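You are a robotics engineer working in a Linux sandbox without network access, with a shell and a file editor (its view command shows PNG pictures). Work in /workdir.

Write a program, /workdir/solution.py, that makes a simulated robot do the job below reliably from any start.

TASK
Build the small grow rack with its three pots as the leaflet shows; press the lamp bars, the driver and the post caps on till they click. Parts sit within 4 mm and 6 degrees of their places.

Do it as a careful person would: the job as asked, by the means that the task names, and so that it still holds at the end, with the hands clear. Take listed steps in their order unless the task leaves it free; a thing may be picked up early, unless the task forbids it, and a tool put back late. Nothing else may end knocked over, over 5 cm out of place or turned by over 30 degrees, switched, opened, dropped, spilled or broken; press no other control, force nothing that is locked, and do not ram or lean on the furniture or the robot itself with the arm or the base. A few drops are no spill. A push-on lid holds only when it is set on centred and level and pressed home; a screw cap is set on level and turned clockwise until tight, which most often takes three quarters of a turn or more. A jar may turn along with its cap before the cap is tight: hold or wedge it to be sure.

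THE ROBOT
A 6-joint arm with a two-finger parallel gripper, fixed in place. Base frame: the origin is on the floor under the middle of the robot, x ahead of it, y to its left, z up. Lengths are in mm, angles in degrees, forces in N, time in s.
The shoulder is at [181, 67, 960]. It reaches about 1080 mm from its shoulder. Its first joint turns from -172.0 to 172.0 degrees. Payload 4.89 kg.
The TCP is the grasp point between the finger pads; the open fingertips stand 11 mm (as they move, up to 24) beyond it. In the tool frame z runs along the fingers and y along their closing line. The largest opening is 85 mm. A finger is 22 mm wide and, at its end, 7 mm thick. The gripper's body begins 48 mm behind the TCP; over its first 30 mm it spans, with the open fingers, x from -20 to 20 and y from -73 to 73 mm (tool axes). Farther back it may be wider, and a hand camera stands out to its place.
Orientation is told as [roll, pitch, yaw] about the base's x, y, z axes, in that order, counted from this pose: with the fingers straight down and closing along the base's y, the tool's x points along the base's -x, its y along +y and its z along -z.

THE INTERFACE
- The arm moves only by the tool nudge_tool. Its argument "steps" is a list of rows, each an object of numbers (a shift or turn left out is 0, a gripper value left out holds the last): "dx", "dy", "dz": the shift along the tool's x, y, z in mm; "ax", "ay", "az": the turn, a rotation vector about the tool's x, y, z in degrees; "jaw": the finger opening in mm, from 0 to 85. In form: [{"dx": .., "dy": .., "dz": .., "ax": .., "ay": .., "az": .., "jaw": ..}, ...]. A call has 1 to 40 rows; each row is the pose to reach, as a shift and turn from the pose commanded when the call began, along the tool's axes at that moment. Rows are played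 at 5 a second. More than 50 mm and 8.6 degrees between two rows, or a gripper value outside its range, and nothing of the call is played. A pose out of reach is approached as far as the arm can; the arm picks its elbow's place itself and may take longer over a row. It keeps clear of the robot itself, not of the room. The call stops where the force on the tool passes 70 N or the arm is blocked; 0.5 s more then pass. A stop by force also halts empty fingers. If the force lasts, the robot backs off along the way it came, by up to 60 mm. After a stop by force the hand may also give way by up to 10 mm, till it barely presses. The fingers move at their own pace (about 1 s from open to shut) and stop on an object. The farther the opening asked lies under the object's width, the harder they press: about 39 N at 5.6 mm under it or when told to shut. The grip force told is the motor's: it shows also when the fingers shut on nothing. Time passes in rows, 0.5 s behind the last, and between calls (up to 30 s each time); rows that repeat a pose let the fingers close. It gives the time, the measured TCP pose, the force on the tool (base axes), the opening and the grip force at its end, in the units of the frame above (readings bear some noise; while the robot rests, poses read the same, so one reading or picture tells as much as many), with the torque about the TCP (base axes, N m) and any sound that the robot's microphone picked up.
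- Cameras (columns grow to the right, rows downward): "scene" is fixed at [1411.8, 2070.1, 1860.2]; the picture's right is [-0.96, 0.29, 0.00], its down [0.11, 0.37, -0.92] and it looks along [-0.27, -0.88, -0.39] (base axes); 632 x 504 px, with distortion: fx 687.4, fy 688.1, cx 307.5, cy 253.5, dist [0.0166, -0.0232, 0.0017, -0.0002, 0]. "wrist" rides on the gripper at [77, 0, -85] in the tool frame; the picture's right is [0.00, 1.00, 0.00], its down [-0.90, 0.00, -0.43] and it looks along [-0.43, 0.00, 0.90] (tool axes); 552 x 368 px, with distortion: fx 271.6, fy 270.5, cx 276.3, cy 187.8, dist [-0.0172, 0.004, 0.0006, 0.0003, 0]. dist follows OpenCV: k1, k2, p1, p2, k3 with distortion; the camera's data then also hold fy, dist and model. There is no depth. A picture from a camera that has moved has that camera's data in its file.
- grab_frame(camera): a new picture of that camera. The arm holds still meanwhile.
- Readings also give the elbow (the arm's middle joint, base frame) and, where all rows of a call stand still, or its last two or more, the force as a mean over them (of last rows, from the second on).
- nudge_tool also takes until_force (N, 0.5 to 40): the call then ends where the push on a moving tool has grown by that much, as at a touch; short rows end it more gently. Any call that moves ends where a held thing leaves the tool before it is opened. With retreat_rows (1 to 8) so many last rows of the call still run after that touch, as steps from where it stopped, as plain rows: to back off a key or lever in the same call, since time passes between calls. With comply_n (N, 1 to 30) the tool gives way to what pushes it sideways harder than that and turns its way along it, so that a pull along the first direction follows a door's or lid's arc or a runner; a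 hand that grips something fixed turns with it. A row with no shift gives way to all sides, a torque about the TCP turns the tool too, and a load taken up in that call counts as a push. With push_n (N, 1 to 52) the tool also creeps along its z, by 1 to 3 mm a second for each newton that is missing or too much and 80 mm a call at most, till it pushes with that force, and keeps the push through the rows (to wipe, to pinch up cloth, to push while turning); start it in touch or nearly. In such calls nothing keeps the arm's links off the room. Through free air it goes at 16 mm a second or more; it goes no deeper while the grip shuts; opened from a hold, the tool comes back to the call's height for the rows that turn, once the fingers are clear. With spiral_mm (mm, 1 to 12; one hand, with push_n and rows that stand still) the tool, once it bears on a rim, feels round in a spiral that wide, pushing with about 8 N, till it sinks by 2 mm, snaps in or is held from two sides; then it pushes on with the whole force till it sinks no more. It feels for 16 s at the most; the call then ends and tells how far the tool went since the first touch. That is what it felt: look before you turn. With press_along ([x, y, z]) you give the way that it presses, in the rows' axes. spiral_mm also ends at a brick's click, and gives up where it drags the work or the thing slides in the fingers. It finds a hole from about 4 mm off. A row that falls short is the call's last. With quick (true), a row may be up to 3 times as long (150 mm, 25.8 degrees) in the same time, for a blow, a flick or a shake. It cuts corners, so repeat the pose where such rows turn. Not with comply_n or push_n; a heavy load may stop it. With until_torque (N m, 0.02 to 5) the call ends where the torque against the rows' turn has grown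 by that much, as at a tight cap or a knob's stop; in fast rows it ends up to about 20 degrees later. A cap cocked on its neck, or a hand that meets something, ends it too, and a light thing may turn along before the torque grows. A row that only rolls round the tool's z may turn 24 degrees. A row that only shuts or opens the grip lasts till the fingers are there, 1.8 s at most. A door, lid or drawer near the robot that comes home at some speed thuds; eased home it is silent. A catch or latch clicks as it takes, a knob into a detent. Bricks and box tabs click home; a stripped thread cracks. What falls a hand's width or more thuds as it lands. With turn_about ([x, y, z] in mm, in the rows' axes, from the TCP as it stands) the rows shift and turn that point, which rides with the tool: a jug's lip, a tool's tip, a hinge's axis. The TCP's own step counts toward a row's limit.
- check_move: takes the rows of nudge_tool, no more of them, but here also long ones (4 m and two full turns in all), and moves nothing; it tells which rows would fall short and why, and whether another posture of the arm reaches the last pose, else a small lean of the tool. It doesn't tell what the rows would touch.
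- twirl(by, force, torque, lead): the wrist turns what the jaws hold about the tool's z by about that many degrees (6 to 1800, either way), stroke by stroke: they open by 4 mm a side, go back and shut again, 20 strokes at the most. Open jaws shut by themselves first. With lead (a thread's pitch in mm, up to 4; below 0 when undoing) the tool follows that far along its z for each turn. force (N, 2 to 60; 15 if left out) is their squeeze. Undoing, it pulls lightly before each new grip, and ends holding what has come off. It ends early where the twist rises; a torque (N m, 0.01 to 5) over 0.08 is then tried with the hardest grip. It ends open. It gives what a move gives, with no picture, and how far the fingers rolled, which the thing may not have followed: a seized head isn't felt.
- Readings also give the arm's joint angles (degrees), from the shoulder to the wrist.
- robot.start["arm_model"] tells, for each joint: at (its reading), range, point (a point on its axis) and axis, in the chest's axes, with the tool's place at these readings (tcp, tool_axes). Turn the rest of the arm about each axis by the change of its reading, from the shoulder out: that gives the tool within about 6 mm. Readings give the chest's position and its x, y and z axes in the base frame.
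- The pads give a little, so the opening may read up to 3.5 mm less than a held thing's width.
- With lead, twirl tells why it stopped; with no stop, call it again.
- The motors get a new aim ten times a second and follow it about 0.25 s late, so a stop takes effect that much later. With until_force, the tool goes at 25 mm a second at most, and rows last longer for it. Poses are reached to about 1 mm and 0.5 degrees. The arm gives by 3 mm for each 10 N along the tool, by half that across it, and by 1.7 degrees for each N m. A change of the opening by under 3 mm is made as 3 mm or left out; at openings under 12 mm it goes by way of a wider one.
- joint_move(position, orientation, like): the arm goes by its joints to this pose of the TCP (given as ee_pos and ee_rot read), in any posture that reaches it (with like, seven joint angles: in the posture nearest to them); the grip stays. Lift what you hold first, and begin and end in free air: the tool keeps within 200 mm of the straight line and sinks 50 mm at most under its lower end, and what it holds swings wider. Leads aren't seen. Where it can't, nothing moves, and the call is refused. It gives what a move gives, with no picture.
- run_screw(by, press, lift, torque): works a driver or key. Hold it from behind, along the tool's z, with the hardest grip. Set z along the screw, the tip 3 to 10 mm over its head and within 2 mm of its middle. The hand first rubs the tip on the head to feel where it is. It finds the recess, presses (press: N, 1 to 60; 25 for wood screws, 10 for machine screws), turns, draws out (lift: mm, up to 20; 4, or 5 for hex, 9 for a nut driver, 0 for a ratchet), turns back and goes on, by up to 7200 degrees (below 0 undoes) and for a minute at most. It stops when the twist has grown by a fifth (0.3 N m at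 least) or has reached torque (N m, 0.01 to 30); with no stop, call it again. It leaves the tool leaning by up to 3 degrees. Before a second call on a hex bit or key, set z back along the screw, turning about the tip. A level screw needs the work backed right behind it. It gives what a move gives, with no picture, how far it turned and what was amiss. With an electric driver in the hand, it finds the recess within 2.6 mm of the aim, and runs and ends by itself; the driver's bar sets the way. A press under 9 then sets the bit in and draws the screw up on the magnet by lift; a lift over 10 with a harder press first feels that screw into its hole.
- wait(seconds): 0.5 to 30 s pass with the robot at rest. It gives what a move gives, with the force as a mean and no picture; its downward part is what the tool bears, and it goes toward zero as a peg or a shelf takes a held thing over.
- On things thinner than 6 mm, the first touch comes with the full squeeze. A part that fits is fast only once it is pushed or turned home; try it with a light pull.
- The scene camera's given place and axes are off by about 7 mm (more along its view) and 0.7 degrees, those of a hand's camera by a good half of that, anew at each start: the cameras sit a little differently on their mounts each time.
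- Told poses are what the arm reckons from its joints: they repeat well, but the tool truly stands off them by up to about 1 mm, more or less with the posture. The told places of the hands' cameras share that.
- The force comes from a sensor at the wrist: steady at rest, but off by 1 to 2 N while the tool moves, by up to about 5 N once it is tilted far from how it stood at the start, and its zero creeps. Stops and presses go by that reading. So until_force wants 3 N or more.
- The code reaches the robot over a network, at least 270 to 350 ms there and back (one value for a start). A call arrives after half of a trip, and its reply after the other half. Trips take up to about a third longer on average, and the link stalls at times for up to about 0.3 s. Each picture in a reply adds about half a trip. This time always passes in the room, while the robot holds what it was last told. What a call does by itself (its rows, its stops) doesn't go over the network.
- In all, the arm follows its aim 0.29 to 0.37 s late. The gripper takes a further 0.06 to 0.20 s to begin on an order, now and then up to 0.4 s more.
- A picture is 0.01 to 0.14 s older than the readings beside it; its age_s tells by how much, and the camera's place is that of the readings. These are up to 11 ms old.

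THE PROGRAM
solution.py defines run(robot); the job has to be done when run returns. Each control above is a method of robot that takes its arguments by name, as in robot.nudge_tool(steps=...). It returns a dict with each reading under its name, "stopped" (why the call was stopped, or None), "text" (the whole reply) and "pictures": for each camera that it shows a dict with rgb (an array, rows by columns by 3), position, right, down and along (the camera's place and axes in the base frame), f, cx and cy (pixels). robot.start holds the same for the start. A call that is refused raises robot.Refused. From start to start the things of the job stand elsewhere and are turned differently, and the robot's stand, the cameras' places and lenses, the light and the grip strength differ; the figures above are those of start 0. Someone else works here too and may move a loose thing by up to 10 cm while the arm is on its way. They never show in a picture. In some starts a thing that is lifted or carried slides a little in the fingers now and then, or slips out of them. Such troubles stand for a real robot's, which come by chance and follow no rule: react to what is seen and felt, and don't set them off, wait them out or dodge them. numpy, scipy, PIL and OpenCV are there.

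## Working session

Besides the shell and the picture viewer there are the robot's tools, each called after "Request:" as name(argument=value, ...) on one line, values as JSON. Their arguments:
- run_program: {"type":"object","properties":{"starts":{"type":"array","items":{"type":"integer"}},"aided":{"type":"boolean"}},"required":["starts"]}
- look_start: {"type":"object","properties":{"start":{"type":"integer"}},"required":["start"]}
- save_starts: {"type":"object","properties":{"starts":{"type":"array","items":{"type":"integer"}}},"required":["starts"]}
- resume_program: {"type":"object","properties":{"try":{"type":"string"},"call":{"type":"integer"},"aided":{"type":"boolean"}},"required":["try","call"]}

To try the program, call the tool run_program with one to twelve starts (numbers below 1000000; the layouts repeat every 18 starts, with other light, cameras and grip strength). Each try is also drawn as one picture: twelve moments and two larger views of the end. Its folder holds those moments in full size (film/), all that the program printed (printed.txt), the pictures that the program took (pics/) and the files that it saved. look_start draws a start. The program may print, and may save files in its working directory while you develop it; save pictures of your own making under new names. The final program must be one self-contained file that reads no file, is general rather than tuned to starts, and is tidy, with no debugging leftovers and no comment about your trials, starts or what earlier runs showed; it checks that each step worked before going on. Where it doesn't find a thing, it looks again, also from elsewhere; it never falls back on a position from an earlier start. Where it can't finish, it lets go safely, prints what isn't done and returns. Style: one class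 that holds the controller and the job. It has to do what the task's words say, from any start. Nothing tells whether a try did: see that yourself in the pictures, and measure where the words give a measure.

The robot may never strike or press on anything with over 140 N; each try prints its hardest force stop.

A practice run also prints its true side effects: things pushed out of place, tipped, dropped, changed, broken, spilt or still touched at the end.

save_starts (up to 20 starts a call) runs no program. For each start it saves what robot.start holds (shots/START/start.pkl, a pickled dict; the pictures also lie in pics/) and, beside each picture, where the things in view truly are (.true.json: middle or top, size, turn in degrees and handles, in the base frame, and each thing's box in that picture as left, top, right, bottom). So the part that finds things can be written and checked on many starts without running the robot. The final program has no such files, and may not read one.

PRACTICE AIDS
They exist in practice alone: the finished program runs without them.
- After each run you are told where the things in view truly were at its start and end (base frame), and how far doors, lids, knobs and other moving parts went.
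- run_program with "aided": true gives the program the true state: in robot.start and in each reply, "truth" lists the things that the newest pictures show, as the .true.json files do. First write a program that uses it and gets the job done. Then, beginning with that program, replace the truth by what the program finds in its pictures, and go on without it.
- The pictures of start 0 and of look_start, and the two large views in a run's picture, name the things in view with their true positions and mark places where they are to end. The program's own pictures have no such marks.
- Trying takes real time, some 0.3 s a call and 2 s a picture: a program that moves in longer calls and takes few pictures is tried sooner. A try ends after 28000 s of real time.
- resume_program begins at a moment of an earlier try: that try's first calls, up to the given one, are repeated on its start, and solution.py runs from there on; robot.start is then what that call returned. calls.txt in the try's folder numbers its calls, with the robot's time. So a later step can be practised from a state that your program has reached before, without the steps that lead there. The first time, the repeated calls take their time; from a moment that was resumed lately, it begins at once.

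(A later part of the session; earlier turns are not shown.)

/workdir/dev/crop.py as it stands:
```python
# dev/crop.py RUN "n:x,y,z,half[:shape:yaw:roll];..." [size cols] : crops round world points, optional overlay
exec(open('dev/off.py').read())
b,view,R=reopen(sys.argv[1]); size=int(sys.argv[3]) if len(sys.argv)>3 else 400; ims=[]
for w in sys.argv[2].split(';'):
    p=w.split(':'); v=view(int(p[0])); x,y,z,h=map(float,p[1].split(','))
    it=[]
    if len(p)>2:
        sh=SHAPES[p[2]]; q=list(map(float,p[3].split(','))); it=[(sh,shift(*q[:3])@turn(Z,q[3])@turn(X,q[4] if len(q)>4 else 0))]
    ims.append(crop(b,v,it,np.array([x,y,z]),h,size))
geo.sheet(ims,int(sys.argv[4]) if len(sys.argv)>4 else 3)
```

```bash
cd /workdir; for s in 38 41 42; do grep -cE "PUT bar" runs/031_start$s/log.txt; done; grep -B12 -A25 "left the tool" runs/031_start38/log.txt | grep -v "pic$" | cut -c1-220 | head -50
```

```text
1
1
1
ORIENT [292.4 -115.4 0.1|-0.0 -0.0 10.2] 0.74 0.0 0.74
INSPECT shiso pot [292.4 -115.4 0.1|-0.0 -0.0 10.2]
PLAN 0.5 [-0.0 0.0 42.4|180.0 0.0 180.0] [292.4 -115.4 0.1|-0.0 0.0 100.2] [-0.4 0.8 27.7|-0.0 -0.0 0.0] 68 68
  #123 t275.7 n2  [282.8 -85.3 100.8|0.0 25.3 109.9] w 68.0 g 0.0 F [-0.5  2.9  1.1]
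  #124 t277.9 n6  [292.2 -114.9 96.7|0.0 -0.3 100.2] w 68.0 g 0.1 F [-0.1  0.3 -0.5]
HOVER shiso pot [292.4 -115.4 0.1|-0.0 0.0 100.2] [292.4 -115.4 0.1|-0.0 0.0 100.2] 0.74
  #126 t282.1 n14 {'until_force': 6} [292.0 -115.7 42.6|0.0 -0.2 100.2] w 68.0 g 0.0 F [ 0.4 -0.1  0.8]
  #127 t284.8 n2  [292.3 -115.6 42.8|0.0 -0.2 100.2] w 51.6 g 38.4 F [ 0.1 -0.1  2.9]
  #128 t286.6 n4  [292.3 -115.3 62.2|0.0 -0.2 100.2] w 51.6 g 38.2 F [-0.1 -0.4 -1. ]
GRIP shiso pot [-0.18  0.06 -0.03] [-0.05 -0.14  0.07] [ 0.77  0.73  0.66 -0.03 -0.08 -0.09]
  #130 t288.9 n24  [292.3 -120.7 121.9|0.2 -0.1 100.2] w 4.9 g 1.5 F [-0.4 -0.1 -0.2] stopped in row 5: the held thing left the tool; the commanded pose is now the measured one
TROUBLE stopped in row 5: the held thing left the tool
  #131 t291.0 n2  [292.3 -120.6 122.0|0.3 -0.1 100.2] w 68.0 g 0.1 F [-0.2  0.2 -1. ]
  #132 t292.8 n4  [292.5 -120.4 147.5|0.3 -0.1 100.2] w 68.0 g 0.1 F [-0.  -0.  -0.6]
  #133 t294.2 n2  [292.1 -120.6 170.6|0.3 -0.1 100.2] w 68.0 g 0.2 F [-0.6 -0.1 -0.9]
  #134 t296.1 n5  [420.6 -136.6 248.8|0.0 7.3 90.2] w 68.0 g 0.1 F [-0.8  0.8  0. ]
  #135 t297.9 n2  [420.5 -136.6 248.6|0.0 7.3 90.2] w 84.8 g 0.1 F [-0.9  0.9  0. ]
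  #137 t300.5 n6  [209.9 -135.9 248.1|-0.1 7.3 90.2] w 84.8 g 0.1 F [0.1 0.3 0.8]
  #139 t303.2 n6  [0.3 -135.9 248.5|-0.1 7.7 89.7] w 84.8 g 0.1 F [0.3 0.8 0.1]
  #141 t307.8 n15  [-50.4 -131.6 192.5|-0.1 -22.7 165.1] w 84.8 g 0.1 F [-0.9 -1.2 -1.2]
  #143 t312.7 n17  [-419.4 -135.6 247.7|0.0 7.5 89.9] w 84.8 g 0.0 F [ 0.3  0.6 -0.1]
  #145 t316.5 n12  [-132.6 -64.4 286.2|0.2 -4.4 160.0] w 84.8 g 0.1 F [-1.3 -0.6 -0.4]
candidates [-427.6 -40.7 -1.9|-0.1 0.0 127.5] 0.7 [-427.5 -40.7 -1.9|-0.2 0.1 127.5] 0.7 [-458.6 -63.8 0.8|2.1 1.0 126.9] 0.32 [-440.2 -72.2 0.4|1.8 0.9 140.0] 0.31
candidates [293.6 -121.5 0.5|-1.1 -0.9 10.2] 0.84 [293.7 -121.6 0.5|-1.2 -1.0 10.2] 0.83 [293.7 -121.5 0.5|-1.1 -1.0 10.2] 0.83 [293.8 -121.5 0.5|-1.1 -1.0 10.2] 0.83
candidates [286.0 -44.8 0.5|-0.1 -0.3 2.7] 0.92 [285.9 -44.8 0.5|-0.1 -0.3 2.8] 0.92 [286.0 -44.8 0.5|-0.1 -0.3 2.7] 0.92 [285.9 -44.7 0.5|-0.1 -0.3 2.8] 0.91
candidates [0.4 -129.2 6.9|3.0 -0.1 -0.0] 0.87 [2.8 -122.6 18.9|83.1 -0.5 -0.2] 0.78 [-32.5 -248.7 4.3|86.8 -0.0 4.7] 0.71 [-30.4 -248.1 8.2|85.4 -0.1 4.7] 0.57 [311.4 136.9 3.5|86.8 0.2 0.0] 0.5 [281.7 138.2 -4.6|5.9 -0
candidates [196.8 55.8 29.4|118.4 89.7 118.6] 1.0 [210.8 71.5 -0.6|-0.2 -0.2 90.2] 1.0 [196.8 56.3 29.1|138.8 89.5 138.8] 1.0
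candidates [208.7 0.0 0.4|-2.1 0.8 -0.9] 0.95 [368.8 -191.5 0.7|0.0 -0.1 0.1] 0.94 [207.6 -1.3 1.3|6.1 2.0 119.9] 0.93 [360.6 -121.7 0.8|-0.6 0.6 -0.7] 0.9 [159.8 -150.8 0.3|-0.5 -0.8 0.3] 0.89 [160.1 -151.0 0.4|2.5 -0.2
candidates [211.8 -221.2 -0.2|-2.2 -0.6 -0.4] 0.96 [129.2 -199.7 -0.4|-0.2 1.9 0.0] 0.95 [-95.0 -165.4 -0.7|-0.6 2.6 -0.3] 0.95 [129.1 -199.6 -0.5|-0.1 2.7 0.3] 0.95 [-95.0 -165.3 -0.7|-0.2 2.7 -0.2] 0.94 [-95.0 -165.3 -
candidates [-215.0 65.0 -0.0|0.0 0.0 -0.0] 1.03 [-215.0 0.0 -0.0|0.0 0.0 0.0] 0.9 [-215.0 -130.0 -0.0|0.0 0.0 -0.0] 0.87 [-215.0 -65.0 -0.0|0.0 0.0 0.0] 0.87 [54.3 127.8 -0.3|-2.1 88.9 -2.9] 0.49 [190.0 128.3 -0.5|4.2 89
parts base [-0.2 -0.2 0.0|0.0 -0.0 0.0] tray [-0.4 0.8 23.7|0.0 0.0 -180.0] kale pot [-74.4 1.2 27.4|-0.0 -0.0 89.9] frame [-427.6 -40.7 -1.9|-0.1 0.0 127.5] shiso pot [293.6 -121.5 0.5|-1.1 -0.9 10.2] radish pot [286.0 
```

Request:
run_program(starts=[43,44,45,46,47,48,49,50,51,52,53,54])

```text
start 43: the program ran to its end; ended at 1281 s after 543 calls; force stops 0; side effects: none; picture: runs/032_start43/film.png
truly, at the start (base frame, mm): drip tray middle [373.0, -700.0, 757.0], turned 52.0 degrees; kale pot middle [544.0, -610.0, 780.0], turned -129.0 degrees; shiso pot middle [389.0, -481.0, 780.0], turned -135.0 degrees; radish pot middle [453.0, -544.0, 780.0], turned -132.0 degrees; chrome post middle [746.0, -131.0, 835.0], turned -135.0 degrees; tapered collar middle [286.0, -559.0, 758.0], turned 37.0 degrees; chrome post middle [792.0, -177.0, 835.0], turned -135.0 degrees; tapered collar middle [348.0, -574.0, 758.0], turned -171.0 degrees; chrome post middle [838.0, -223.0, 835.0], turned -135.0 degrees; tapered collar middle [496.0, -479.0, 758.0], turned -135.0 degrees;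 chrome post middle [884.0, -269.0, 835.0], turned -135.0 degrees; tapered collar middle [524.0, -518.0, 758.0], turned 81.0 degrees; lamp frame middle [929.0, -30.0, 760.0], turned 151.0 degrees; lamp bar middle [594.0, -283.0, 763.0], turned -135.0 degrees; lamp bar middle [555.0, -244.0, 763.0], turned -135.0 degrees; clip-on driver middle [587.0, -573.0, 762.0], turned -45.0 degrees
truly, at the end (base frame, mm): drip tray middle [686.0, -375.0, 782.0], turned -135.0 degrees; kale pot middle [738.0, -323.0, 808.0], turned -45.0 degrees; shiso pot middle [685.0, -375.0, 808.0], turned -45.0 degrees; radish pot middle [633.0, -426.0, 808.0], turned -45.0 degrees; chrome post middle [738.0, -236.0, 841.0], turned -135.0 degrees; tapered collar middle [737.0, -236.0, 901.0], turned 38.0 degrees; chrome post middle [547.0, -427.0, 841.0], turned -135.0 degrees; chrome post middle [825.0, -323.0, 841.0], turned -135.0 degrees; tapered collar middle [546.0, -426.0, 901.0], turned -120.0 degrees; chrome post middle [634.0, -514.0, 841.0], turned -135.0 degrees; lamp frame middle [686.0, -375.0, 906.0], turned -135.0 degrees; lamp bar middle [711.0, -400.0, 920.0], turned -135.0 degrees; lamp bar middle [660.0, -349.0, 920.0], turned -135.0 degrees; clip-on driver middle [686.0, -375.0, 926.0], turned -135.0 degrees; post cap middle [738.0, -236.0, 926.0], turned -82.0 degrees; post cap middle [825.0, -323.0, 926.0], turned -160.0 degrees
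Trying again: the radish pot has been moved.
The rack is built.

start 44: the program ran to its end; ended at 1208 s after 509 calls; force stops 0; side effects: none; picture: runs/032_start44/film.png
truly, at the start (base frame, mm): drip tray middle [362.0, -626.0, 756.0], turned -44.0 degrees; kale pot middle [534.0, -559.0, 780.0], turned 118.0 degrees; shiso pot middle [333.0, -363.0, 780.0], turned -83.0 degrees; radish pot middle [423.0, -436.0, 780.0], turned 33.0 degrees; chrome post middle [746.0, -60.0, 835.0], turned -135.0 degrees; tapered collar middle [411.0, -324.0, 758.0], turned -135.0 degrees; chrome post middle [792.0, -106.0, 835.0], turned -135.0 degrees; tapered collar middle [454.0, -366.0, 758.0], turned -135.0 degrees; chrome post middle [838.0, -152.0, 835.0], turned -135.0 degrees; tapered collar middle [496.0, -409.0, 758.0], turned -135.0 degrees; chrome post middle [884.0, -198.0, 835.0], turned -135.0 degrees; tapered collar middle [539.0, -451.0, 758.0], turned -135.0 degrees; lamp frame middle [889.0, -33.0, 760.0], turned 141.0 degrees; lamp bar middle [594.0, -212.0, 763.0], turned -135.0 degrees; lamp bar middle [555.0, -173.0, 763.0], turned -135.0 degrees; clip-on driver middle [591.0, -485.0, 762.0], turned -155.0 degrees
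truly, at the end (base frame, mm): drip tray middle [686.0, -305.0, 782.0], turned 45.0 degrees; kale pot middle [737.0, -253.0, 808.0], turned 135.0 degrees; shiso pot middle [686.0, -305.0, 808.0], turned 44.0 degrees; radish pot middle [633.0, -356.0, 808.0], turned 135.0 degrees; chrome post middle [738.0, -165.0, 841.0], turned -135.0 degrees; tapered collar middle [738.0, -165.0, 901.0], turned -136.0 degrees; chrome post middle [547.0, -356.0, 841.0], turned -136.0 degrees; chrome post middle [825.0, -253.0, 841.0], turned -135.0 degrees; tapered collar middle [547.0, -356.0, 901.0], turned -120.0 degrees; chrome post middle [634.0, -443.0, 841.0], turned -135.0 degrees; lamp frame middle [686.0, -304.0, 906.0], turned -135.0 degrees; lamp bar middle [712.0, -329.0, 920.0], turned -135.0 degrees; lamp bar middle [661.0, -278.0, 920.0], turned -135.0 degrees; clip-on driver middle [686.0, -304.0, 926.0], turned -135.0 degrees; post cap middle [738.0, -166.0, 926.0], turned -165.0 degrees; post cap middle [547.0, -356.0, 926.0], turned -139.0 degrees
The rack is built.

start 45: the program ran to its end; ended at 1238 s after 518 calls; force stops 0; side effects: none; picture: runs/032_start45/film.png
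truly, at the start (base frame, mm): drip tray middle [477.0, -610.0, 758.0], turned -21.0 degrees; kale pot middle [638.0, -581.0, 780.0], turned -63.0 degrees; shiso pot middle [461.0, -397.0, 780.0], turned 23.0 degrees; radish pot middle [557.0, -491.0, 780.0], turned -112.0 degrees; chrome post middle [852.0, -95.0, 835.0], turned -135.0 degrees; tapered collar middle [494.0, -322.0, 758.0], turned -120.0 degrees; chrome post middle [898.0, -141.0, 835.0], turned -135.0 degrees; tapered collar middle [525.0, -366.0, 758.0], turned 92.0 degrees; chrome post middle [944.0, -187.0, 835.0], turned -135.0 degrees; tapered collar middle [602.0, -444.0, 758.0], turned -135.0 degrees; chrome post middle [990.0, -233.0, 835.0], turned -135.0 degrees; tapered collar middle [645.0, -486.0, 758.0], turned -135.0 degrees; lamp frame middle [1010.0, 3.0, 760.0], turned 114.0 degrees; lamp bar middle [700.0, -247.0, 763.0], turned -135.0 degrees; lamp bar middle [630.0, -231.0, 763.0], turned 35.0 degrees; clip-on driver middle [693.0, -537.0, 762.0], turned -45.0 degrees
truly, at the end (base frame, mm): drip tray middle [791.0, -339.0, 782.0], turned 45.0 degrees; kale pot middle [843.0, -288.0, 808.0], turned -45.0 degrees; shiso pot middle [791.0, -339.0, 808.0], turned 134.0 degrees; radish pot middle [739.0, -391.0, 808.0], turned -45.0 degrees; chrome post middle [843.0, -200.0, 841.0], turned -135.0 degrees; tapered collar middle [843.0, -200.0, 901.0], turned -121.0 degrees; chrome post middle [653.0, -391.0, 841.0], turned -135.0 degrees; chrome post middle [931.0, -288.0, 841.0], turned -105.0 degrees; tapered collar middle [653.0, -391.0, 901.0], turned -120.0 degrees; chrome post middle [740.0, -479.0, 841.0], turned -150.0 degrees; lamp frame middle [792.0, -339.0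, 906.0], turned -135.0 degrees; lamp bar middle [817.0, -365.0, 920.0], turned 45.0 degrees; lamp bar middle [766.0, -314.0, 920.0], turned -135.0 degrees; clip-on driver middle [792.0, -339.0, 926.0], turned -135.0 degrees; post cap middle [740.0, -479.0, 926.0], turned -105.0 degrees; post cap middle [932.0, -288.0, 926.0], turned 166.0 degrees
Trying again: the driver has been moved.
The rack is built.

start 46: the program ran to its end; ended at 1217 s after 497 calls; force stops 0; side effects: none; picture: runs/032_start46/film.png
truly, at the start (base frame, mm): drip tray middle [447.0, -611.0, 758.0], turned 0.0 degrees; kale pot middle [587.0, -537.0, 780.0], turned -138.0 degrees; shiso pot middle [460.0, -410.0, 780.0], turned -135.0 degrees; radish pot middle [524.0, -452.0, 780.0], turned -150.0 degrees; chrome post middle [817.0, -60.0, 835.0], turned -135.0 degrees; tapered collar middle [457.0, -304.0, 758.0], turned -144.0 degrees; chrome post middle [863.0, -106.0, 835.0], turned -135.0 degrees; tapered collar middle [525.0, -366.0, 758.0], turned -135.0 degrees; chrome post middle [909.0, -152.0, 835.0], turned -135.0 degrees; tapered collar middle [361.0, -429.0, 758.0], turned 158.0 degrees; chrome post middle [955.0, -198.0, 835.0], turned -135.0 degrees; tapered collar middle [587.0, -412.0, 758.0], turned -47.0 degrees; lamp frame middle [1029.0, -1.0, 760.0], turned -153.0 degrees; lamp bar middle [665.0, -212.0, 763.0], turned -135.0 degrees; lamp bar middle [725.0, -71.0, 760.0], turned 52.0 degrees; clip-on driver middle [665.0, -515.0, 762.0], turned -41.0 degrees
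truly, at the end (base frame, mm): drip tray middle [758.0, -304.0, 782.0], turned 45.0 degrees; kale pot middle [810.0, -251.0, 808.0], turned -135.0 degrees; shiso pot middle [757.0, -303.0, 808.0], turned 135.0 degrees; radish pot middle [705.0, -355.0, 808.0], turned 135.0 degrees; chrome post middle [809.0, -164.0, 841.0], turned -135.0 degrees; chrome post middle [617.0, -356.0, 841.0], turned -135.0 degrees; tapered collar middle [617.0, -356.0, 901.0], turned -136.0 degrees; chrome post middle [896.0, -253.0, 841.0], turned -135.0 degrees; tapered collar middle [808.0, -165.0, 901.0], turned 154.0 degrees; chrome post middle [705.0, -443.0, 841.0], turned -149.0 degrees; lamp frame middle [757.0, -304.0, 906.0], turned 45.0 degrees; lamp bar middle [782.0, -330.0, 920.0], turned -135.0 degrees; lamp bar middle [731.0, -279.0, 920.0], turned -135.0 degrees; clip-on driver middle [757.0, -304.0, 926.0], turned -135.0 degrees; post cap middle [617.0, -356.0, 926.0], turned -136.0 degrees; post cap middle [809.0, -164.0, 926.0], turned -46.0 degrees
The rack is built.

start 47: the program ran to its end; ended at 1334 s after 559 calls; force stops 0; side effects: none; picture: runs/032_start47/film.png
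truly, at the start (base frame, mm): drip tray middle [448.0, -653.0, 756.0], turned 111.0 degrees; kale pot middle [622.0, -573.0, 780.0], turned -138.0 degrees; shiso pot middle [495.0, -446.0, 780.0], turned -135.0 degrees; radish pot middle [546.0, -506.0, 780.0], turned -89.0 degrees; chrome post middle [852.0, -96.0, 835.0], turned -135.0 degrees; tapered collar middle [489.0, -349.0, 758.0], turned -77.0 degrees; chrome post middle [898.0, -142.0, 835.0], turned -135.0 degrees; tapered collar middle [582.0, -369.0, 758.0], turned 27.0 degrees; chrome post middle [944.0, -188.0, 835.0], turned -135.0 degrees; tapered collar middle [602.0, -444.0, 758.0], turned -135.0 degrees; chrome post middle [990.0, -234.0, 835.0], turned -135.0 degrees; tapered collar middle [645.0, -487.0, 758.0], turned -135.0 degrees; lamp frame middle [1059.0, -4.0, 760.0], turned -118.0 degrees; lamp bar middle [700.0, -248.0, 763.0], turned -135.0 degrees; lamp bar middle [634.0, -157.0, 748.0], turned 44.0 degrees; clip-on driver middle [693.0, -538.0, 762.0], turned -45.0 degrees
truly, at the end (base frame, mm): drip tray middle [791.0, -340.0, 782.0], turned -135.0 degrees; kale pot middle [842.0, -288.0, 808.0], turned -135.0 degrees; shiso pot middle [790.0, -340.0, 808.0], turned -45.0 degrees; radish pot middle [738.0, -391.0, 808.0], turned 45.0 degrees; chrome post middle [843.0, -200.0, 841.0], turned -134.0 degrees; tapered collar middle [843.0, -201.0, 901.0], turned -72.0 degrees; chrome post middle [653.0, -391.0, 841.0], turned -135.0 degrees; tapered collar middle [652.0, -392.0, 901.0], turned 27.0 degrees; chrome post middle [931.0, -288.0, 841.0], turned -126.0 degrees; chrome post middle [740.0, -479.0, 841.0], turned -150.0 degrees; lamp frame middle [791.0, -341.0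, 906.0], turned -135.0 degrees; lamp bar middle [817.0, -366.0, 920.0], turned -135.0 degrees; lamp bar middle [634.0, -157.0, 748.0], turned 44.0 degrees; clip-on driver middle [693.0, -538.0, 762.0], turned -45.0 degrees; post cap middle [424.0, -396.0, 756.0], turned 79.0 degrees; post cap middle [842.0, -149.0, 756.0], turned 132.0 degrees
Trying again: no free way for the arm.
Trying again: the collar isn't where it was seen.
Trying again: the bar can't be taken.
Trying again: the bar can't be taken.
Trying again: the bar can't be taken.
Trying again: the bar can't be taken.
Trying again: the bar can't be taken.
Trying again: the bar can't be taken.
Stopped: the bar can't be taken. Not done: bar 2, driver, cap 1, cap 2, cap 3, cap 4.

start 48: the program ran to its end; ended at 1151 s after 494 calls; force stops 0; side effects: none; picture: runs/032_start48/film.png
truly, at the start (base frame, mm): drip tray middle [382.0, -403.0, 758.0], turned -45.0 degrees; kale pot middle [535.0, -421.0, 780.0], turned 88.0 degrees; shiso pot middle [358.0, -222.0, 780.0], turned -46.0 degrees; radish pot middle [453.0, -332.0, 780.0], turned -132.0 degrees; chrome post middle [746.0, 81.0, 835.0], turned -135.0 degrees; tapered collar middle [390.0, -168.0, 758.0], turned 124.0 degrees; chrome post middle [792.0, 35.0, 835.0], turned -135.0 degrees; tapered collar middle [454.0, -225.0, 758.0], turned -135.0 degrees; chrome post middle [838.0, -11.0, 835.0], turned -135.0 degrees; tapered collar middle [496.0, -267.0, 758.0], turned -135.0 degrees; chrome post middle [884.0, -57.0, 835.0], turned -135.0 degrees; tapered collar middle [539.0, -322.0, 758.0], turned -64.0 degrees; lamp frame middle [906.0, 187.0, 760.0], turned 157.0 degrees; lamp bar middle [594.0,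 -71.0, 763.0], turned -135.0 degrees; lamp bar middle [555.0, -32.0, 763.0], turned -135.0 degrees; clip-on driver middle [587.0, -361.0, 762.0], turned -45.0 degrees
truly, at the end (base frame, mm): drip tray middle [688.0, -162.0, 782.0], turned 45.0 degrees; kale pot middle [739.0, -110.0, 808.0], turned 45.0 degrees; shiso pot middle [687.0, -161.0, 808.0], turned -135.0 degrees; radish pot middle [635.0, -212.0, 808.0], turned 135.0 degrees; chrome post middle [738.0, -23.0, 841.0], turned -135.0 degrees; tapered collar middle [737.0, -23.0, 901.0], turned 123.0 degrees; chrome post middle [547.0, -214.0, 841.0], turned -136.0 degrees; chrome post middle [825.0, -111.0, 841.0], turned -135.0 degrees; tapered collar middle [546.0, -214.0, 901.0], turned -121.0 degrees; chrome post middle [634.0, -302.0, 841.0], turned -135.0 degrees; lamp frame middle [685.0, -162.0, 906.0], turned 45.0 degrees; lamp bar middle [711.0, -188.0, 920.0], turned -135.0 degrees; lamp bar middle [660.0, -137.0, 920.0], turned -135.0 degrees; clip-on driver middle [685.0, -162.0, 926.0], turned -135.0 degrees; post cap middle [634.0, -302.0, 926.0], turned 144.0 degrees; post cap middle [825.0, -111.0, 926.0], turned -2.0 degrees
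The rack is built.

start 49: the program ran to its end; ended at 1198 s after 494 calls; force stops 0; side effects: none; picture: runs/032_start49/film.png
truly, at the start (base frame, mm): drip tray middle [346.0, -580.0, 758.0], turned -45.0 degrees; kale pot middle [481.0, -573.0, 780.0], turned -138.0 degrees; shiso pot middle [354.0, -445.0, 780.0], turned -135.0 degrees; radish pot middle [417.0, -509.0, 780.0], turned -132.0 degrees; chrome post middle [711.0, -95.0, 835.0], turned -135.0 degrees; tapered collar middle [365.0, -342.0, 758.0], turned -124.0 degrees; chrome post middle [757.0, -141.0, 835.0], turned -135.0 degrees; tapered collar middle [465.0, -370.0, 758.0], turned -34.0 degrees; chrome post middle [803.0, -187.0, 835.0], turned -135.0 degrees; tapered collar middle [461.0, -444.0, 758.0], turned -135.0 degrees; chrome post middle [849.0, -233.0, 835.0], turned -135.0 degrees; tapered collar middle [503.0, -486.0, 758.0], turned -135.0 degrees; lamp frame middle [909.0, -52.0, 760.0], turned 148.0 degrees; lamp bar middle [559.0, -247.0, 763.0], turned -135.0 degrees; lamp bar middle [520.0, -209.0, 763.0], turned -135.0 degrees; clip-on driver middle [552.0, -537.0, 762.0], turned -45.0 degrees
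truly, at the end (base frame, mm): drip tray middle [649.0, -340.0, 782.0], turned 45.0 degrees; kale pot middle [701.0, -287.0, 808.0], turned -135.0 degrees; shiso pot middle [649.0, -340.0, 808.0], turned -45.0 degrees; radish pot middle [597.0, -392.0, 808.0], turned -45.0 degrees; chrome post middle [702.0, -200.0, 841.0], turned -135.0 degrees; tapered collar middle [702.0, -200.0, 901.0], turned -128.0 degrees; chrome post middle [511.0, -391.0, 841.0], turned -135.0 degrees; tapered collar middle [511.0, -391.0, 901.0], turned -51.0 degrees; chrome post middle [790.0, -288.0, 841.0], turned -135.0 degrees; chrome post middle [599.0, -479.0, 841.0], turned -135.0 degrees; lamp frame middle [651.0, -340.0, 906.0], turned -135.0 degrees; lamp bar middle [677.0, -365.0, 920.0], turned -135.0 degrees; lamp bar middle [626.0, -314.0, 920.0], turned 45.0 degrees; clip-on driver middle [651.0, -340.0, 926.0], turned -135.0 degrees; post cap middle [790.0, -288.0, 926.0], turned 43.0 degrees; post cap middle [511.0, -391.0, 926.0], turned 147.0 degrees
The rack is built.

start 50: the program ran to its end; ended at 1697 s after 679 calls; force stops 0; side effects: none; picture: runs/032_start50/film.png
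truly, at the start (base frame, mm): drip tray middle [372.0, -638.0, 757.0], turned -114.0 degrees; kale pot middle [516.0, -537.0, 780.0], turned -138.0 degrees; shiso pot middle [378.0, -436.0, 780.0], turned 112.0 degrees; radish pot middle [472.0, -474.0, 780.0], turned -26.0 degrees; chrome post middle [746.0, -60.0, 835.0], turned -135.0 degrees; tapered collar middle [299.0, -384.0, 758.0], turned -15.0 degrees; chrome post middle [792.0, -106.0, 835.0], turned -135.0 degrees; tapered collar middle [454.0, -366.0, 758.0], turned -135.0 degrees; chrome post middle [838.0, -152.0, 835.0], turned -135.0 degrees; tapered collar middle [495.0, -396.0, 758.0], turned 58.0 degrees; chrome post middle [884.0, -198.0, 835.0], turned -135.0 degrees; tapered collar middle [539.0, -451.0, 758.0], turned -135.0 degrees; lamp frame middle [928.0, 62.0, 760.0], turned 51.0 degrees; lamp bar middle [594.0, -212.0, 763.0], turned -135.0 degrees; lamp bar middle [572.0, -182.0, 763.0], turned -135.0 degrees; clip-on driver middle [587.0, -502.0, 762.0], turned -45.0 degrees
truly, at the end (base frame, mm): drip tray middle [686.0, -304.0, 782.0], turned 45.0 degrees; kale pot middle [738.0, -252.0, 808.0], turned -135.0 degrees; shiso pot middle [685.0, -304.0, 808.0], turned 45.0 degrees; radish pot middle [634.0, -356.0, 808.0], turned -135.0 degrees; chrome post middle [738.0, -165.0, 841.0], turned -135.0 degrees; tapered collar middle [737.0, -165.0, 901.0], turned -18.0 degrees; chrome post middle [547.0, -356.0, 841.0], turned -135.0 degrees; chrome post middle [825.0, -253.0, 841.0], turned -136.0 degrees; tapered collar middle [547.0, -356.0, 901.0], turned 27.0 degrees; chrome post middle [634.0, -443.0, 841.0], turned -135.0 degrees; lamp frame middle [686.0, -304.0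, 906.0], turned -135.0 degrees; lamp bar middle [711.0, -329.0, 920.0], turned -135.0 degrees; lamp bar middle [660.0, -278.0, 920.0], turned 45.0 degrees; clip-on driver middle [686.0, -304.0, 926.0], turned -135.0 degrees; post cap middle [825.0, -253.0, 926.0], turned -163.0 degrees; post cap middle [547.0, -356.0, 926.0], turned -176.0 degrees
Trying again: the shiso pot isn't where it was seen.
Trying again: the fingers met something on their way to the bar.
The rack is built.

start 51: the program ran to its end; ended at 1235 s after 539 calls; force stops 0; side effects: none; picture: runs/032_start51/film.png
truly, at the start (base frame, mm): drip tray middle [331.0, -659.0, 757.0], turned -98.0 degrees; kale pot middle [481.0, -573.0, 780.0], turned -138.0 degrees; shiso pot middle [313.0, -383.0, 780.0], turned 61.0 degrees; radish pot middle [417.0, -509.0, 780.0], turned -132.0 degrees; chrome post middle [711.0, -95.0, 835.0], turned -135.0 degrees; tapered collar middle [363.0, -299.0, 756.0], turned -34.0 degrees; chrome post middle [757.0, -141.0, 835.0], turned -135.0 degrees; tapered collar middle [414.0, -359.0, 758.0], turned 79.0 degrees; chrome post middle [803.0, -187.0, 835.0], turned -135.0 degrees; tapered collar middle [370.0, -433.0, 758.0], turned -9.0 degrees; chrome post middle [849.0, -233.0, 835.0], turned -135.0 degrees; tapered collar middle [327.0, -468.0, 758.0], turned 178.0 degrees; lamp frame middle [882.0, -22.0, 760.0], turned 162.0 degrees; lamp bar middle [546.0, -252.0, 763.0], turned 51.0 degrees; lamp bar middle [520.0, -209.0, 763.0], turned -135.0 degrees; clip-on driver middle [483.0, -459.0, 762.0], turned -76.0 degrees
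truly, at the end (base frame, mm): drip tray middle [650.0, -338.0, 782.0], turned 45.0 degrees; kale pot middle [702.0, -286.0, 808.0], turned -135.0 degrees; shiso pot middle [650.0, -338.0, 808.0], turned 135.0 degrees; radish pot middle [598.0, -389.0, 808.0], turned -45.0 degrees; chrome post middle [703.0, -200.0, 841.0], turned -135.0 degrees; chrome post middle [511.0, -391.0, 841.0], turned -135.0 degrees; chrome post middle [790.0, -288.0, 841.0], turned -136.0 degrees; tapered collar middle [511.0, -391.0, 901.0], turned -10.0 degrees; chrome post middle [599.0, -479.0, 841.0], turned -135.0 degrees; tapered collar middle [703.0, -200.0, 901.0], turned 179.0 degrees; lamp frame middle [651.0, -339.0, 906.0], turned 45.0 degrees; lamp bar middle [677.0, -365.0, 920.0], turned 45.0 degrees; lamp bar middle [626.0, -314.0, 920.0], turned -135.0 degrees; clip-on driver middle [651.0, -339.0, 926.0], turned -135.0 degrees; post cap middle [790.0, -288.0, 926.0], turned 40.0 degrees; post cap middle [511.0, -391.0, 926.0], turned 113.0 degrees
Trying again: the kale pot isn't where it was seen.
The rack is built.

start 52: the program ran to its end; ended at 1252 s after 511 calls; force stops 0; side effects: none; picture: runs/032_start52/film.png
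truly, at the start (base frame, mm): drip tray middle [307.0, -642.0, 757.0], turned -162.0 degrees; kale pot middle [480.0, -542.0, 780.0], turned -136.0 degrees; shiso pot middle [318.0, -410.0, 780.0], turned -135.0 degrees; radish pot middle [382.0, -474.0, 780.0], turned -132.0 degrees; chrome post middle [675.0, -60.0, 835.0], turned -135.0 degrees; tapered collar middle [222.0, -402.0, 758.0], turned -111.0 degrees; chrome post middle [721.0, -106.0, 835.0], turned -135.0 degrees; tapered collar middle [364.0, -330.0, 758.0], turned -3.0 degrees; chrome post middle [767.0, -152.0, 835.0], turned -135.0 degrees; tapered collar middle [426.0, -409.0, 758.0], turned -135.0 degrees; chrome post middle [813.0, -198.0, 835.0], turned -135.0 degrees; tapered collar middle [468.0, -451.0, 758.0], turned -135.0 degrees; lamp frame middle [916.0, -37.0, 760.0], turned -42.0 degrees; lamp bar middle [523.0, -212.0, 763.0], turned -135.0 degrees; lamp bar middle [484.0, -173.0, 763.0], turned -135.0 degrees; clip-on driver middle [537.0, -499.0, 762.0], turned 132.0 degrees
truly, at the end (base frame, mm): drip tray middle [615.0, -305.0, 782.0], turned -135.0 degrees; kale pot middle [668.0, -253.0, 808.0], turned -135.0 degrees; shiso pot middle [614.0, -305.0, 808.0], turned -46.0 degrees; radish pot middle [563.0, -356.0, 808.0], turned -46.0 degrees; chrome post middle [667.0, -165.0, 841.0], turned -135.0 degrees; tapered collar middle [667.0, -165.0, 901.0], turned -111.0 degrees; chrome post middle [476.0, -356.0, 841.0], turned -135.0 degrees; chrome post middle [754.0, -252.0, 841.0], turned -135.0 degrees; tapered collar middle [476.0, -356.0, 901.0], turned -116.0 degrees; chrome post middle [564.0, -443.0, 841.0], turned -136.0 degrees; lamp frame middle [615.0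, -304.0, 906.0], turned 45.0 degrees; lamp bar middle [641.0, -329.0, 920.0], turned 45.0 degrees; lamp bar middle [590.0, -279.0, 920.0], turned -135.0 degrees; clip-on driver middle [615.0, -304.0, 926.0], turned 45.0 degrees; post cap middle [564.0, -443.0, 926.0], turned -105.0 degrees; post cap middle [754.0, -252.0, 926.0], turned 90.0 degrees
Trying again: the collar isn't where it was seen.
The rack is built.

start 53: the program ran to its end; ended at 1201 s after 496 calls; force stops 0; side effects: none; picture: runs/032_start53/film.png
truly, at the start (base frame, mm): drip tray middle [344.0, -646.0, 758.0], turned 141.0 degrees; kale pot middle [470.0, -599.0, 780.0], turned 22.0 degrees; shiso pot middle [334.0, -407.0, 780.0], turned -140.0 degrees; radish pot middle [417.0, -509.0, 780.0], turned -132.0 degrees; chrome post middle [711.0, -95.0, 835.0], turned -135.0 degrees; tapered collar middle [376.0, -359.0, 758.0], turned -135.0 degrees; chrome post middle [757.0, -141.0, 835.0], turned -135.0 degrees; tapered collar middle [419.0, -402.0, 758.0], turned -135.0 degrees; chrome post middle [803.0, -187.0, 835.0], turned -135.0 degrees; chrome post middle [849.0, -233.0, 835.0], turned -135.0 degrees; lamp frame middle [859.0, -60.0, 760.0], turned -45.0 degrees; lamp bar middle [559.0, -247.0, 763.0], turned -135.0 degrees; lamp bar middle [448.0, -202.0, 748.0], turned -136.0 degrees; clip-on driver middle [568.0, -561.0, 762.0], turned 20.0 degrees; post cap middle [675.0, -115.0, 756.0], turned 120.0 degrees; post cap middle [410.0, -318.0, 756.0], turned -135.0 degrees
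truly, at the end (base frame, mm): drip tray middle [650.0, -339.0, 782.0], turned -135.0 degrees; kale pot middle [702.0, -287.0, 808.0], turned 45.0 degrees; shiso pot middle [651.0, -339.0, 808.0], turned -45.0 degrees; radish pot middle [599.0, -391.0, 808.0], turned -45.0 degrees; chrome post middle [702.0, -200.0, 841.0], turned -135.0 degrees; chrome post middle [511.0, -391.0, 841.0], turned -135.0 degrees; tapered collar middle [511.0, -391.0, 901.0], turned -133.0 degrees; chrome post middle [790.0, -288.0, 841.0], turned -135.0 degrees; tapered collar middle [702.0, -200.0, 901.0], turned 90.0 degrees; chrome post middle [599.0, -479.0, 841.0], turned -135.0 degrees; lamp frame middle [651.0, -339.0, 906.0], turned -135.0 degrees; lamp bar middle [676.0, -365.0, 920.0], turned 45.0 degrees; lamp bar middle [625.0, -314.0, 920.0], turned -135.0 degrees; clip-on driver middle [651.0, -339.0, 926.0], turned 45.0 degrees; post cap middle [790.0, -288.0, 926.0], turned 44.0 degrees; post cap middle [511.0, -391.0, 926.0], turned -136.0 degrees
The rack is built.

start 54: the program ran to its end; ended at 1269 s after 532 calls; force stops 0; side effects: none; picture: runs/032_start54/film.png
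truly, at the start (base frame, mm): drip tray middle [437.0, -655.0, 756.0], turned -125.0 degrees; kale pot middle [622.0, -573.0, 780.0], turned -138.0 degrees; shiso pot middle [495.0, -445.0, 780.0], turned -135.0 degrees; radish pot middle [453.0, -393.0, 780.0], turned -44.0 degrees; chrome post middle [852.0, -95.0, 835.0], turned -135.0 degrees; tapered collar middle [479.0, -337.0, 758.0], turned 85.0 degrees; chrome post middle [898.0, -141.0, 835.0], turned -135.0 degrees; tapered collar middle [560.0, -402.0, 758.0], turned -135.0 degrees; chrome post middle [944.0, -187.0, 835.0], turned -135.0 degrees; tapered collar middle [616.0, -442.0, 758.0], turned 63.0 degrees; chrome post middle [990.0, -233.0, 835.0], turned -135.0 degrees; lamp frame middle [1059.0, -30.0, 760.0], turned 71.0 degrees; lamp bar middle [700.0, -247.0, 763.0], turned -135.0 degrees; lamp bar middle [671.0, -127.0, 754.0], turned 53.0 degrees; clip-on driver middle [693.0, -537.0, 762.0], turned -45.0 degrees; post cap middle [594.0, -361.0, 756.0], turned -135.0 degrees
truly, at the end (base frame, mm): drip tray middle [792.0, -339.0, 782.0], turned 45.0 degrees; kale pot middle [843.0, -287.0, 808.0], turned -135.0 degrees; shiso pot middle [792.0, -339.0, 808.0], turned 135.0 degrees; radish pot middle [740.0, -391.0, 808.0], turned -135.0 degrees; chrome post middle [844.0, -200.0, 841.0], turned -135.0 degrees; chrome post middle [653.0, -391.0, 841.0], turned -135.0 degrees; tapered collar middle [653.0, -391.0, 901.0], turned -136.0 degrees; chrome post middle [931.0, -288.0, 841.0], turned -135.0 degrees; chrome post middle [740.0, -479.0, 841.0], turned -165.0 degrees; tapered collar middle [844.0, -200.0, 901.0], turned -110.0 degrees; lamp frame middle [792.0, -339.0,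 906.0], turned 45.0 degrees; lamp bar middle [817.0, -364.0, 920.0], turned -135.0 degrees; lamp bar middle [767.0, -314.0, 920.0], turned 45.0 degrees; clip-on driver middle [792.0, -339.0, 926.0], turned -135.0 degrees; post cap middle [653.0, -391.0, 926.0], turned -91.0 degrees; post cap middle [844.0, -200.0, 926.0], turned 19.0 degrees
Trying again: the cap isn't where it was seen.
The rack is built.
```

```bash
cd /workdir; awk '/===== bar/{n++} n>=2' runs/032_start47/log.txt | grep -E "=====|INSPECT|ORIENT|PLAN|PUT|GRIP|TROUBLE" | cut -c1-300 | head -9; echo; grep -B8 -A1 "no free way" runs/032_start47/log.txt | grep -v "pic$" | cut -c1-200; echo; grep -B9 "TROUBLE the fingers met" runs/032_start50/log.txt | grep -v "pic$" | cut -c1-220; grep -E "INSPECT bar|PLAN.*32 2|PUT" runs/032_start50/log.txt | cut -c1-200; grep -h "INSPECT bar" runs/029_start29/log.txt
```

```text
===== bar [1.1 -35.5 164.0|-0.0 -0.1 -0.1]
ORIENT [-17.4 -240.7 -7.8|-0.0 0.0 178.9] 0.92 0.31 0.97 [-17.4 -249.7 4.4|98.2 -3.1 -179.9] 0.68 0.02 0.48 [-17.5 -240.7 8.0|179.2 0.1 178.9] 0.85 -0.78 0.73 [-17.6 -233.8 2.1|-81.8 -3.1 -179.9] 0.68 0.51 0.56
INSPECT bar [-17.4 -240.7 -7.8|-0.0 0.0 178.9]
TROUBLE the bar can't be taken
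===== bar [1.1 -35.5 164.0|-0.0 -0.1 -0.1]
ORIENT [-17.2 -240.7 -8.0|0.0 -0.0 -1.1] 0.9 0.31 0.94 [-17.3 -233.8 1.9|81.9 3.4 0.2] 0.67 0.52 0.55 [-17.3 -240.6 7.8|-179.8 -0.2 -1.2] 0.8 -0.79 0.68 [-17.1 -249.6 4.2|-98.1 3.4 0.2] 0.67 0.03 0.48
INSPECT bar [-17.2 -240.7 -8.0|0.0 -0.0 -1.1]
TROUBLE the bar can't be taken
===== bar [1.1 -35.5 164.0|-0.0 -0.1 -0.1]

PLAN 1.67 [-3.4 0.0 166.4|180.0 8.0 180.0] [-215.0 0.0 -0.0|0.0 0.0 90.0] [-134.4 62.0 6.0|-0.0 -0.0 105.0] 28 28
  #198 t485.8 n2  [-178.5 -25.1 242.5|-0.1 -14.5 145.1] w 28.1 g 0.2 F [ 0.5 -1.6 -0.2]
  #199 t488.9 n10  [-214.9 -9.2 208.0|-0.1 -7.8 90.0] w 28.1 g 0.0 F [ 0.1 -1.4  0.3]
  #200 t492.2 n11 {'until_force': 6} [-215.0 -3.9 166.3|-0.1 -7.8 90.1] w 28.1 g 0.0 F [-0.1 -1.3 -0.1]
  #201 t494.2 n2  [-215.0 -3.9 166.4|0.0 -7.8 90.1] w 12.8 g 36.1 F [ 0.2 -1.1  0.3]
  #202 t496.6 n7  [-214.8 -3.1 205.9|-0.1 -7.8 90.1] w 12.4 g 35.4 F [-0.2 -0.4 -1.4]
GRIP post [ 2.5   0.43 17.63] [-0.06  0.02  0.01] [0.72 0.68 0.66 0.66 0.66 0.64 0.67 0.73 0.73 0.58 0.53 0.55]
TROUBLE no free way for the arm
  #204 t498.7 n2  [-214.5 -3.7 233.7|0.0 -7.9 90.1] w 12.4 g 36.0 F [ 0.1 -1.3 -1.3]

ORIENT [-0.1 -129.8 6.9|0.0 0.0 -0.0] 0.97 0.11 0.99 [-0.2 -124.2 21.0|85.0 0.1 -0.0] 0.65 0.71 0.59 [-0.1 -129.7 22.8|179.7 0.0 -0.0] 0.95 -0.84 0.82 [-0.2 -140.1 22.4|-95.0 0.1 -0.0] 0.65 0.71 0.59
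INSPECT bar [-0.1 -129.8 6.9|0.0 0.0 -0.0]
PLAN 2.55 [-0.0 0.0 26.9|180.0 0.0 180.0] [-0.1 -129.8 6.9|-0.0 -0.0 180.0] [0.1 36.5 163.9|-0.0 -0.0 0.2] 30 36
  #390 t974.4 n2  [-27.6 -148.6 111.8|0.2 25.6 -144.9] w 29.7 g 0.0 F [-0.5 -0.6 -1.6]
  #391 t977.9 n12  [-0.1 -129.8 56.8|0.0 0.1 -179.8] w 29.7 g 0.0 F [-0.2 -1.1 -0.5]
HOVER bar [-0.1 -129.8 6.9|-0.0 -0.0 180.0] [-0.1 -130.0 7.1|-0.0 0.0 179.9] 0.96
  #393 t980.5 n6 {'until_force': 6} [-0.3 -130.0 40.7|0.1 0.1 -179.8] w 29.7 g 0.0 F [-1.1 -0.5  0.5] stopped in row 6: FORCE; 
  #394 t982.1 n4 {'until_force': 6} [-0.3 -129.7 40.7|0.1 0.1 -179.8] w 29.7 g 1.0 F [-0.6 -0.8  0.6] stopped in row 4: FORCE; 
TROUBLE the fingers met something on their way to the bar
PUT cap [-182.6 -185.8 10.0|30.0 -90.0 0.0] [-183.7 -185.6 10.1|24.0 -89.7 5.9]
INSPECT bar [-0.1 -129.8 6.9|0.0 0.0 -0.0]
INSPECT bar [-0.2 -129.9 7.0|0.0 0.0 0.0]
INSPECT bar [-6.2 -169.4 6.7|0.0 0.0 -0.2]
PUT cap [170.1 -181.5 10.0|-81.2 -86.9 170.3] [170.4 -181.7 9.7|-82.4 -86.9 171.5]
PUT cap [170.1 -151.5 10.0|-43.5 -88.3 133.0] [170.0 -151.8 9.5|-38.8 -88.2 128.2]
PUT cap [200.0 -160.0 0.0|0.0 0.0 75.0] [200.2 -160.3 0.8|-0.1 0.0 74.8]
PUT cap [-160.0 -190.0 0.0|0.0 0.0 120.0] [-159.6 -189.8 0.5|-0.2 0.0 119.9]
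INSPECT bar [0.0 -129.9 6.9|0.0 -0.0 -0.0]
INSPECT bar [-16.9 -240.9 -8.0|0.0 -0.0 -1.1]
```

```bash
cd /workdir; grep -n -E "^parts|INSPECT bar|PLAN" runs/032_start50/log.txt | awk '/INSPECT bar/{f=1} f||/parts/' | cut -c1-100 | head -8; grep "^parts" runs/032_start50/log.txt | grep -oE "(cap|bar) \[[^]]*\]" | tr '\n' ' '; python3 dev/crop.py 032_start50 "392:0,-130,15,70;387:0,-130,15,70;389:0,-130,15,70" 400 3; ls runs/032_start50/pics | tail -2; grep -n "pic$" runs/032_start50/log.txt | awk -F'#' '{print $2}' | awk '$1>380 && $1<395' | tr '\n' ' '
```

```text
46:parts base [0.0 0.0 0.0|0.0 0.0 0.0] frame [-429.8 -87.7 -1.7|-0.1 0.0 6.4] tray [461.1 14.1 -4.0
185:parts base [0.1 0.0 0.0|0.0 -0.0 0.0] tray [-0.6 -0.1 23.6|-0.0 0.0 -179.7] kale pot [-74.1 -0.3
560:INSPECT bar [-0.1 -129.8 6.9|0.0 0.0 -0.0]
561:PLAN 2.55 [-0.0 0.0 26.9|180.0 0.0 180.0] [-0.1 -129.8 6.9|-0.0 -0.0 180.0] [0.1 36.5 163.9|-0.0
588:parts base [0.2 -0.2 -0.0|0.0 0.0 0.1] tray [-0.6 -0.1 23.6|-0.0 0.0 -179.7] kale pot [-74.1 -0.
598:INSPECT bar [-0.2 -129.9 7.0|0.0 0.0 0.0]
599:PLAN 2.46 [-0.0 0.0 26.9|180.0 0.0 180.0] [-0.2 -129.9 7.0|0.0 0.0 0.0] [0.1 36.5 163.9|-0.0 -0.
633:INSPECT bar [-6.2 -169.4 6.7|0.0 0.0 -0.2]
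bar [0.2 -129.7 7.4|2.7 -0.1 -0.1] bar [-5.5 -167.2 9.1|2.2 0.1 0.2] cap [-154.8 -124.6 0.5|2.0 3.4 0.5] cap [223.2 -224.9 2.7|91.5 -0.1 0.1] cap [127.3 -219.6 0.0|-0.5 -1.1 0.0] cap [-49.4 154.5 -4.2|25.4 4.4 1.9] bar [-5.9 -167.1 8.8|2.7 0.4 0.2] bar [-0.1 -129.4 7.2|3.7 -0.1 -0.2] cap [-183.5 -185.9 9.2|5.5 -87.3 24.5] cap [-155.1 -124.7 0.3|1.3 3.0 0.2] cap [222.5 -224.9 2.4|92.3 -0.3 -0.1] cap [126.8 -219.2 -0.2|1.2 -0.0 0.1] bar [-5.6 -167.7 8.8|2.4 0.4 0.2] bar [0.3 -129.4 7.4|3.2 -0.1 -0.1] cap [-183.3 -186.0 8.8|11.8 -86.7 17.8] cap [-155.2 -124.7 -0.1|0.3 3.7 -0.2] cap [222.8 -225.1 2.6|88.6 -0.1 -0.7] cap [127.1 -219.2 0.1|0.6 0.0 0.4] 738_wrist.json
738_wrist.png
381 pic 383 pic 385 pic 387 pic 389 pic 392 pic 
```

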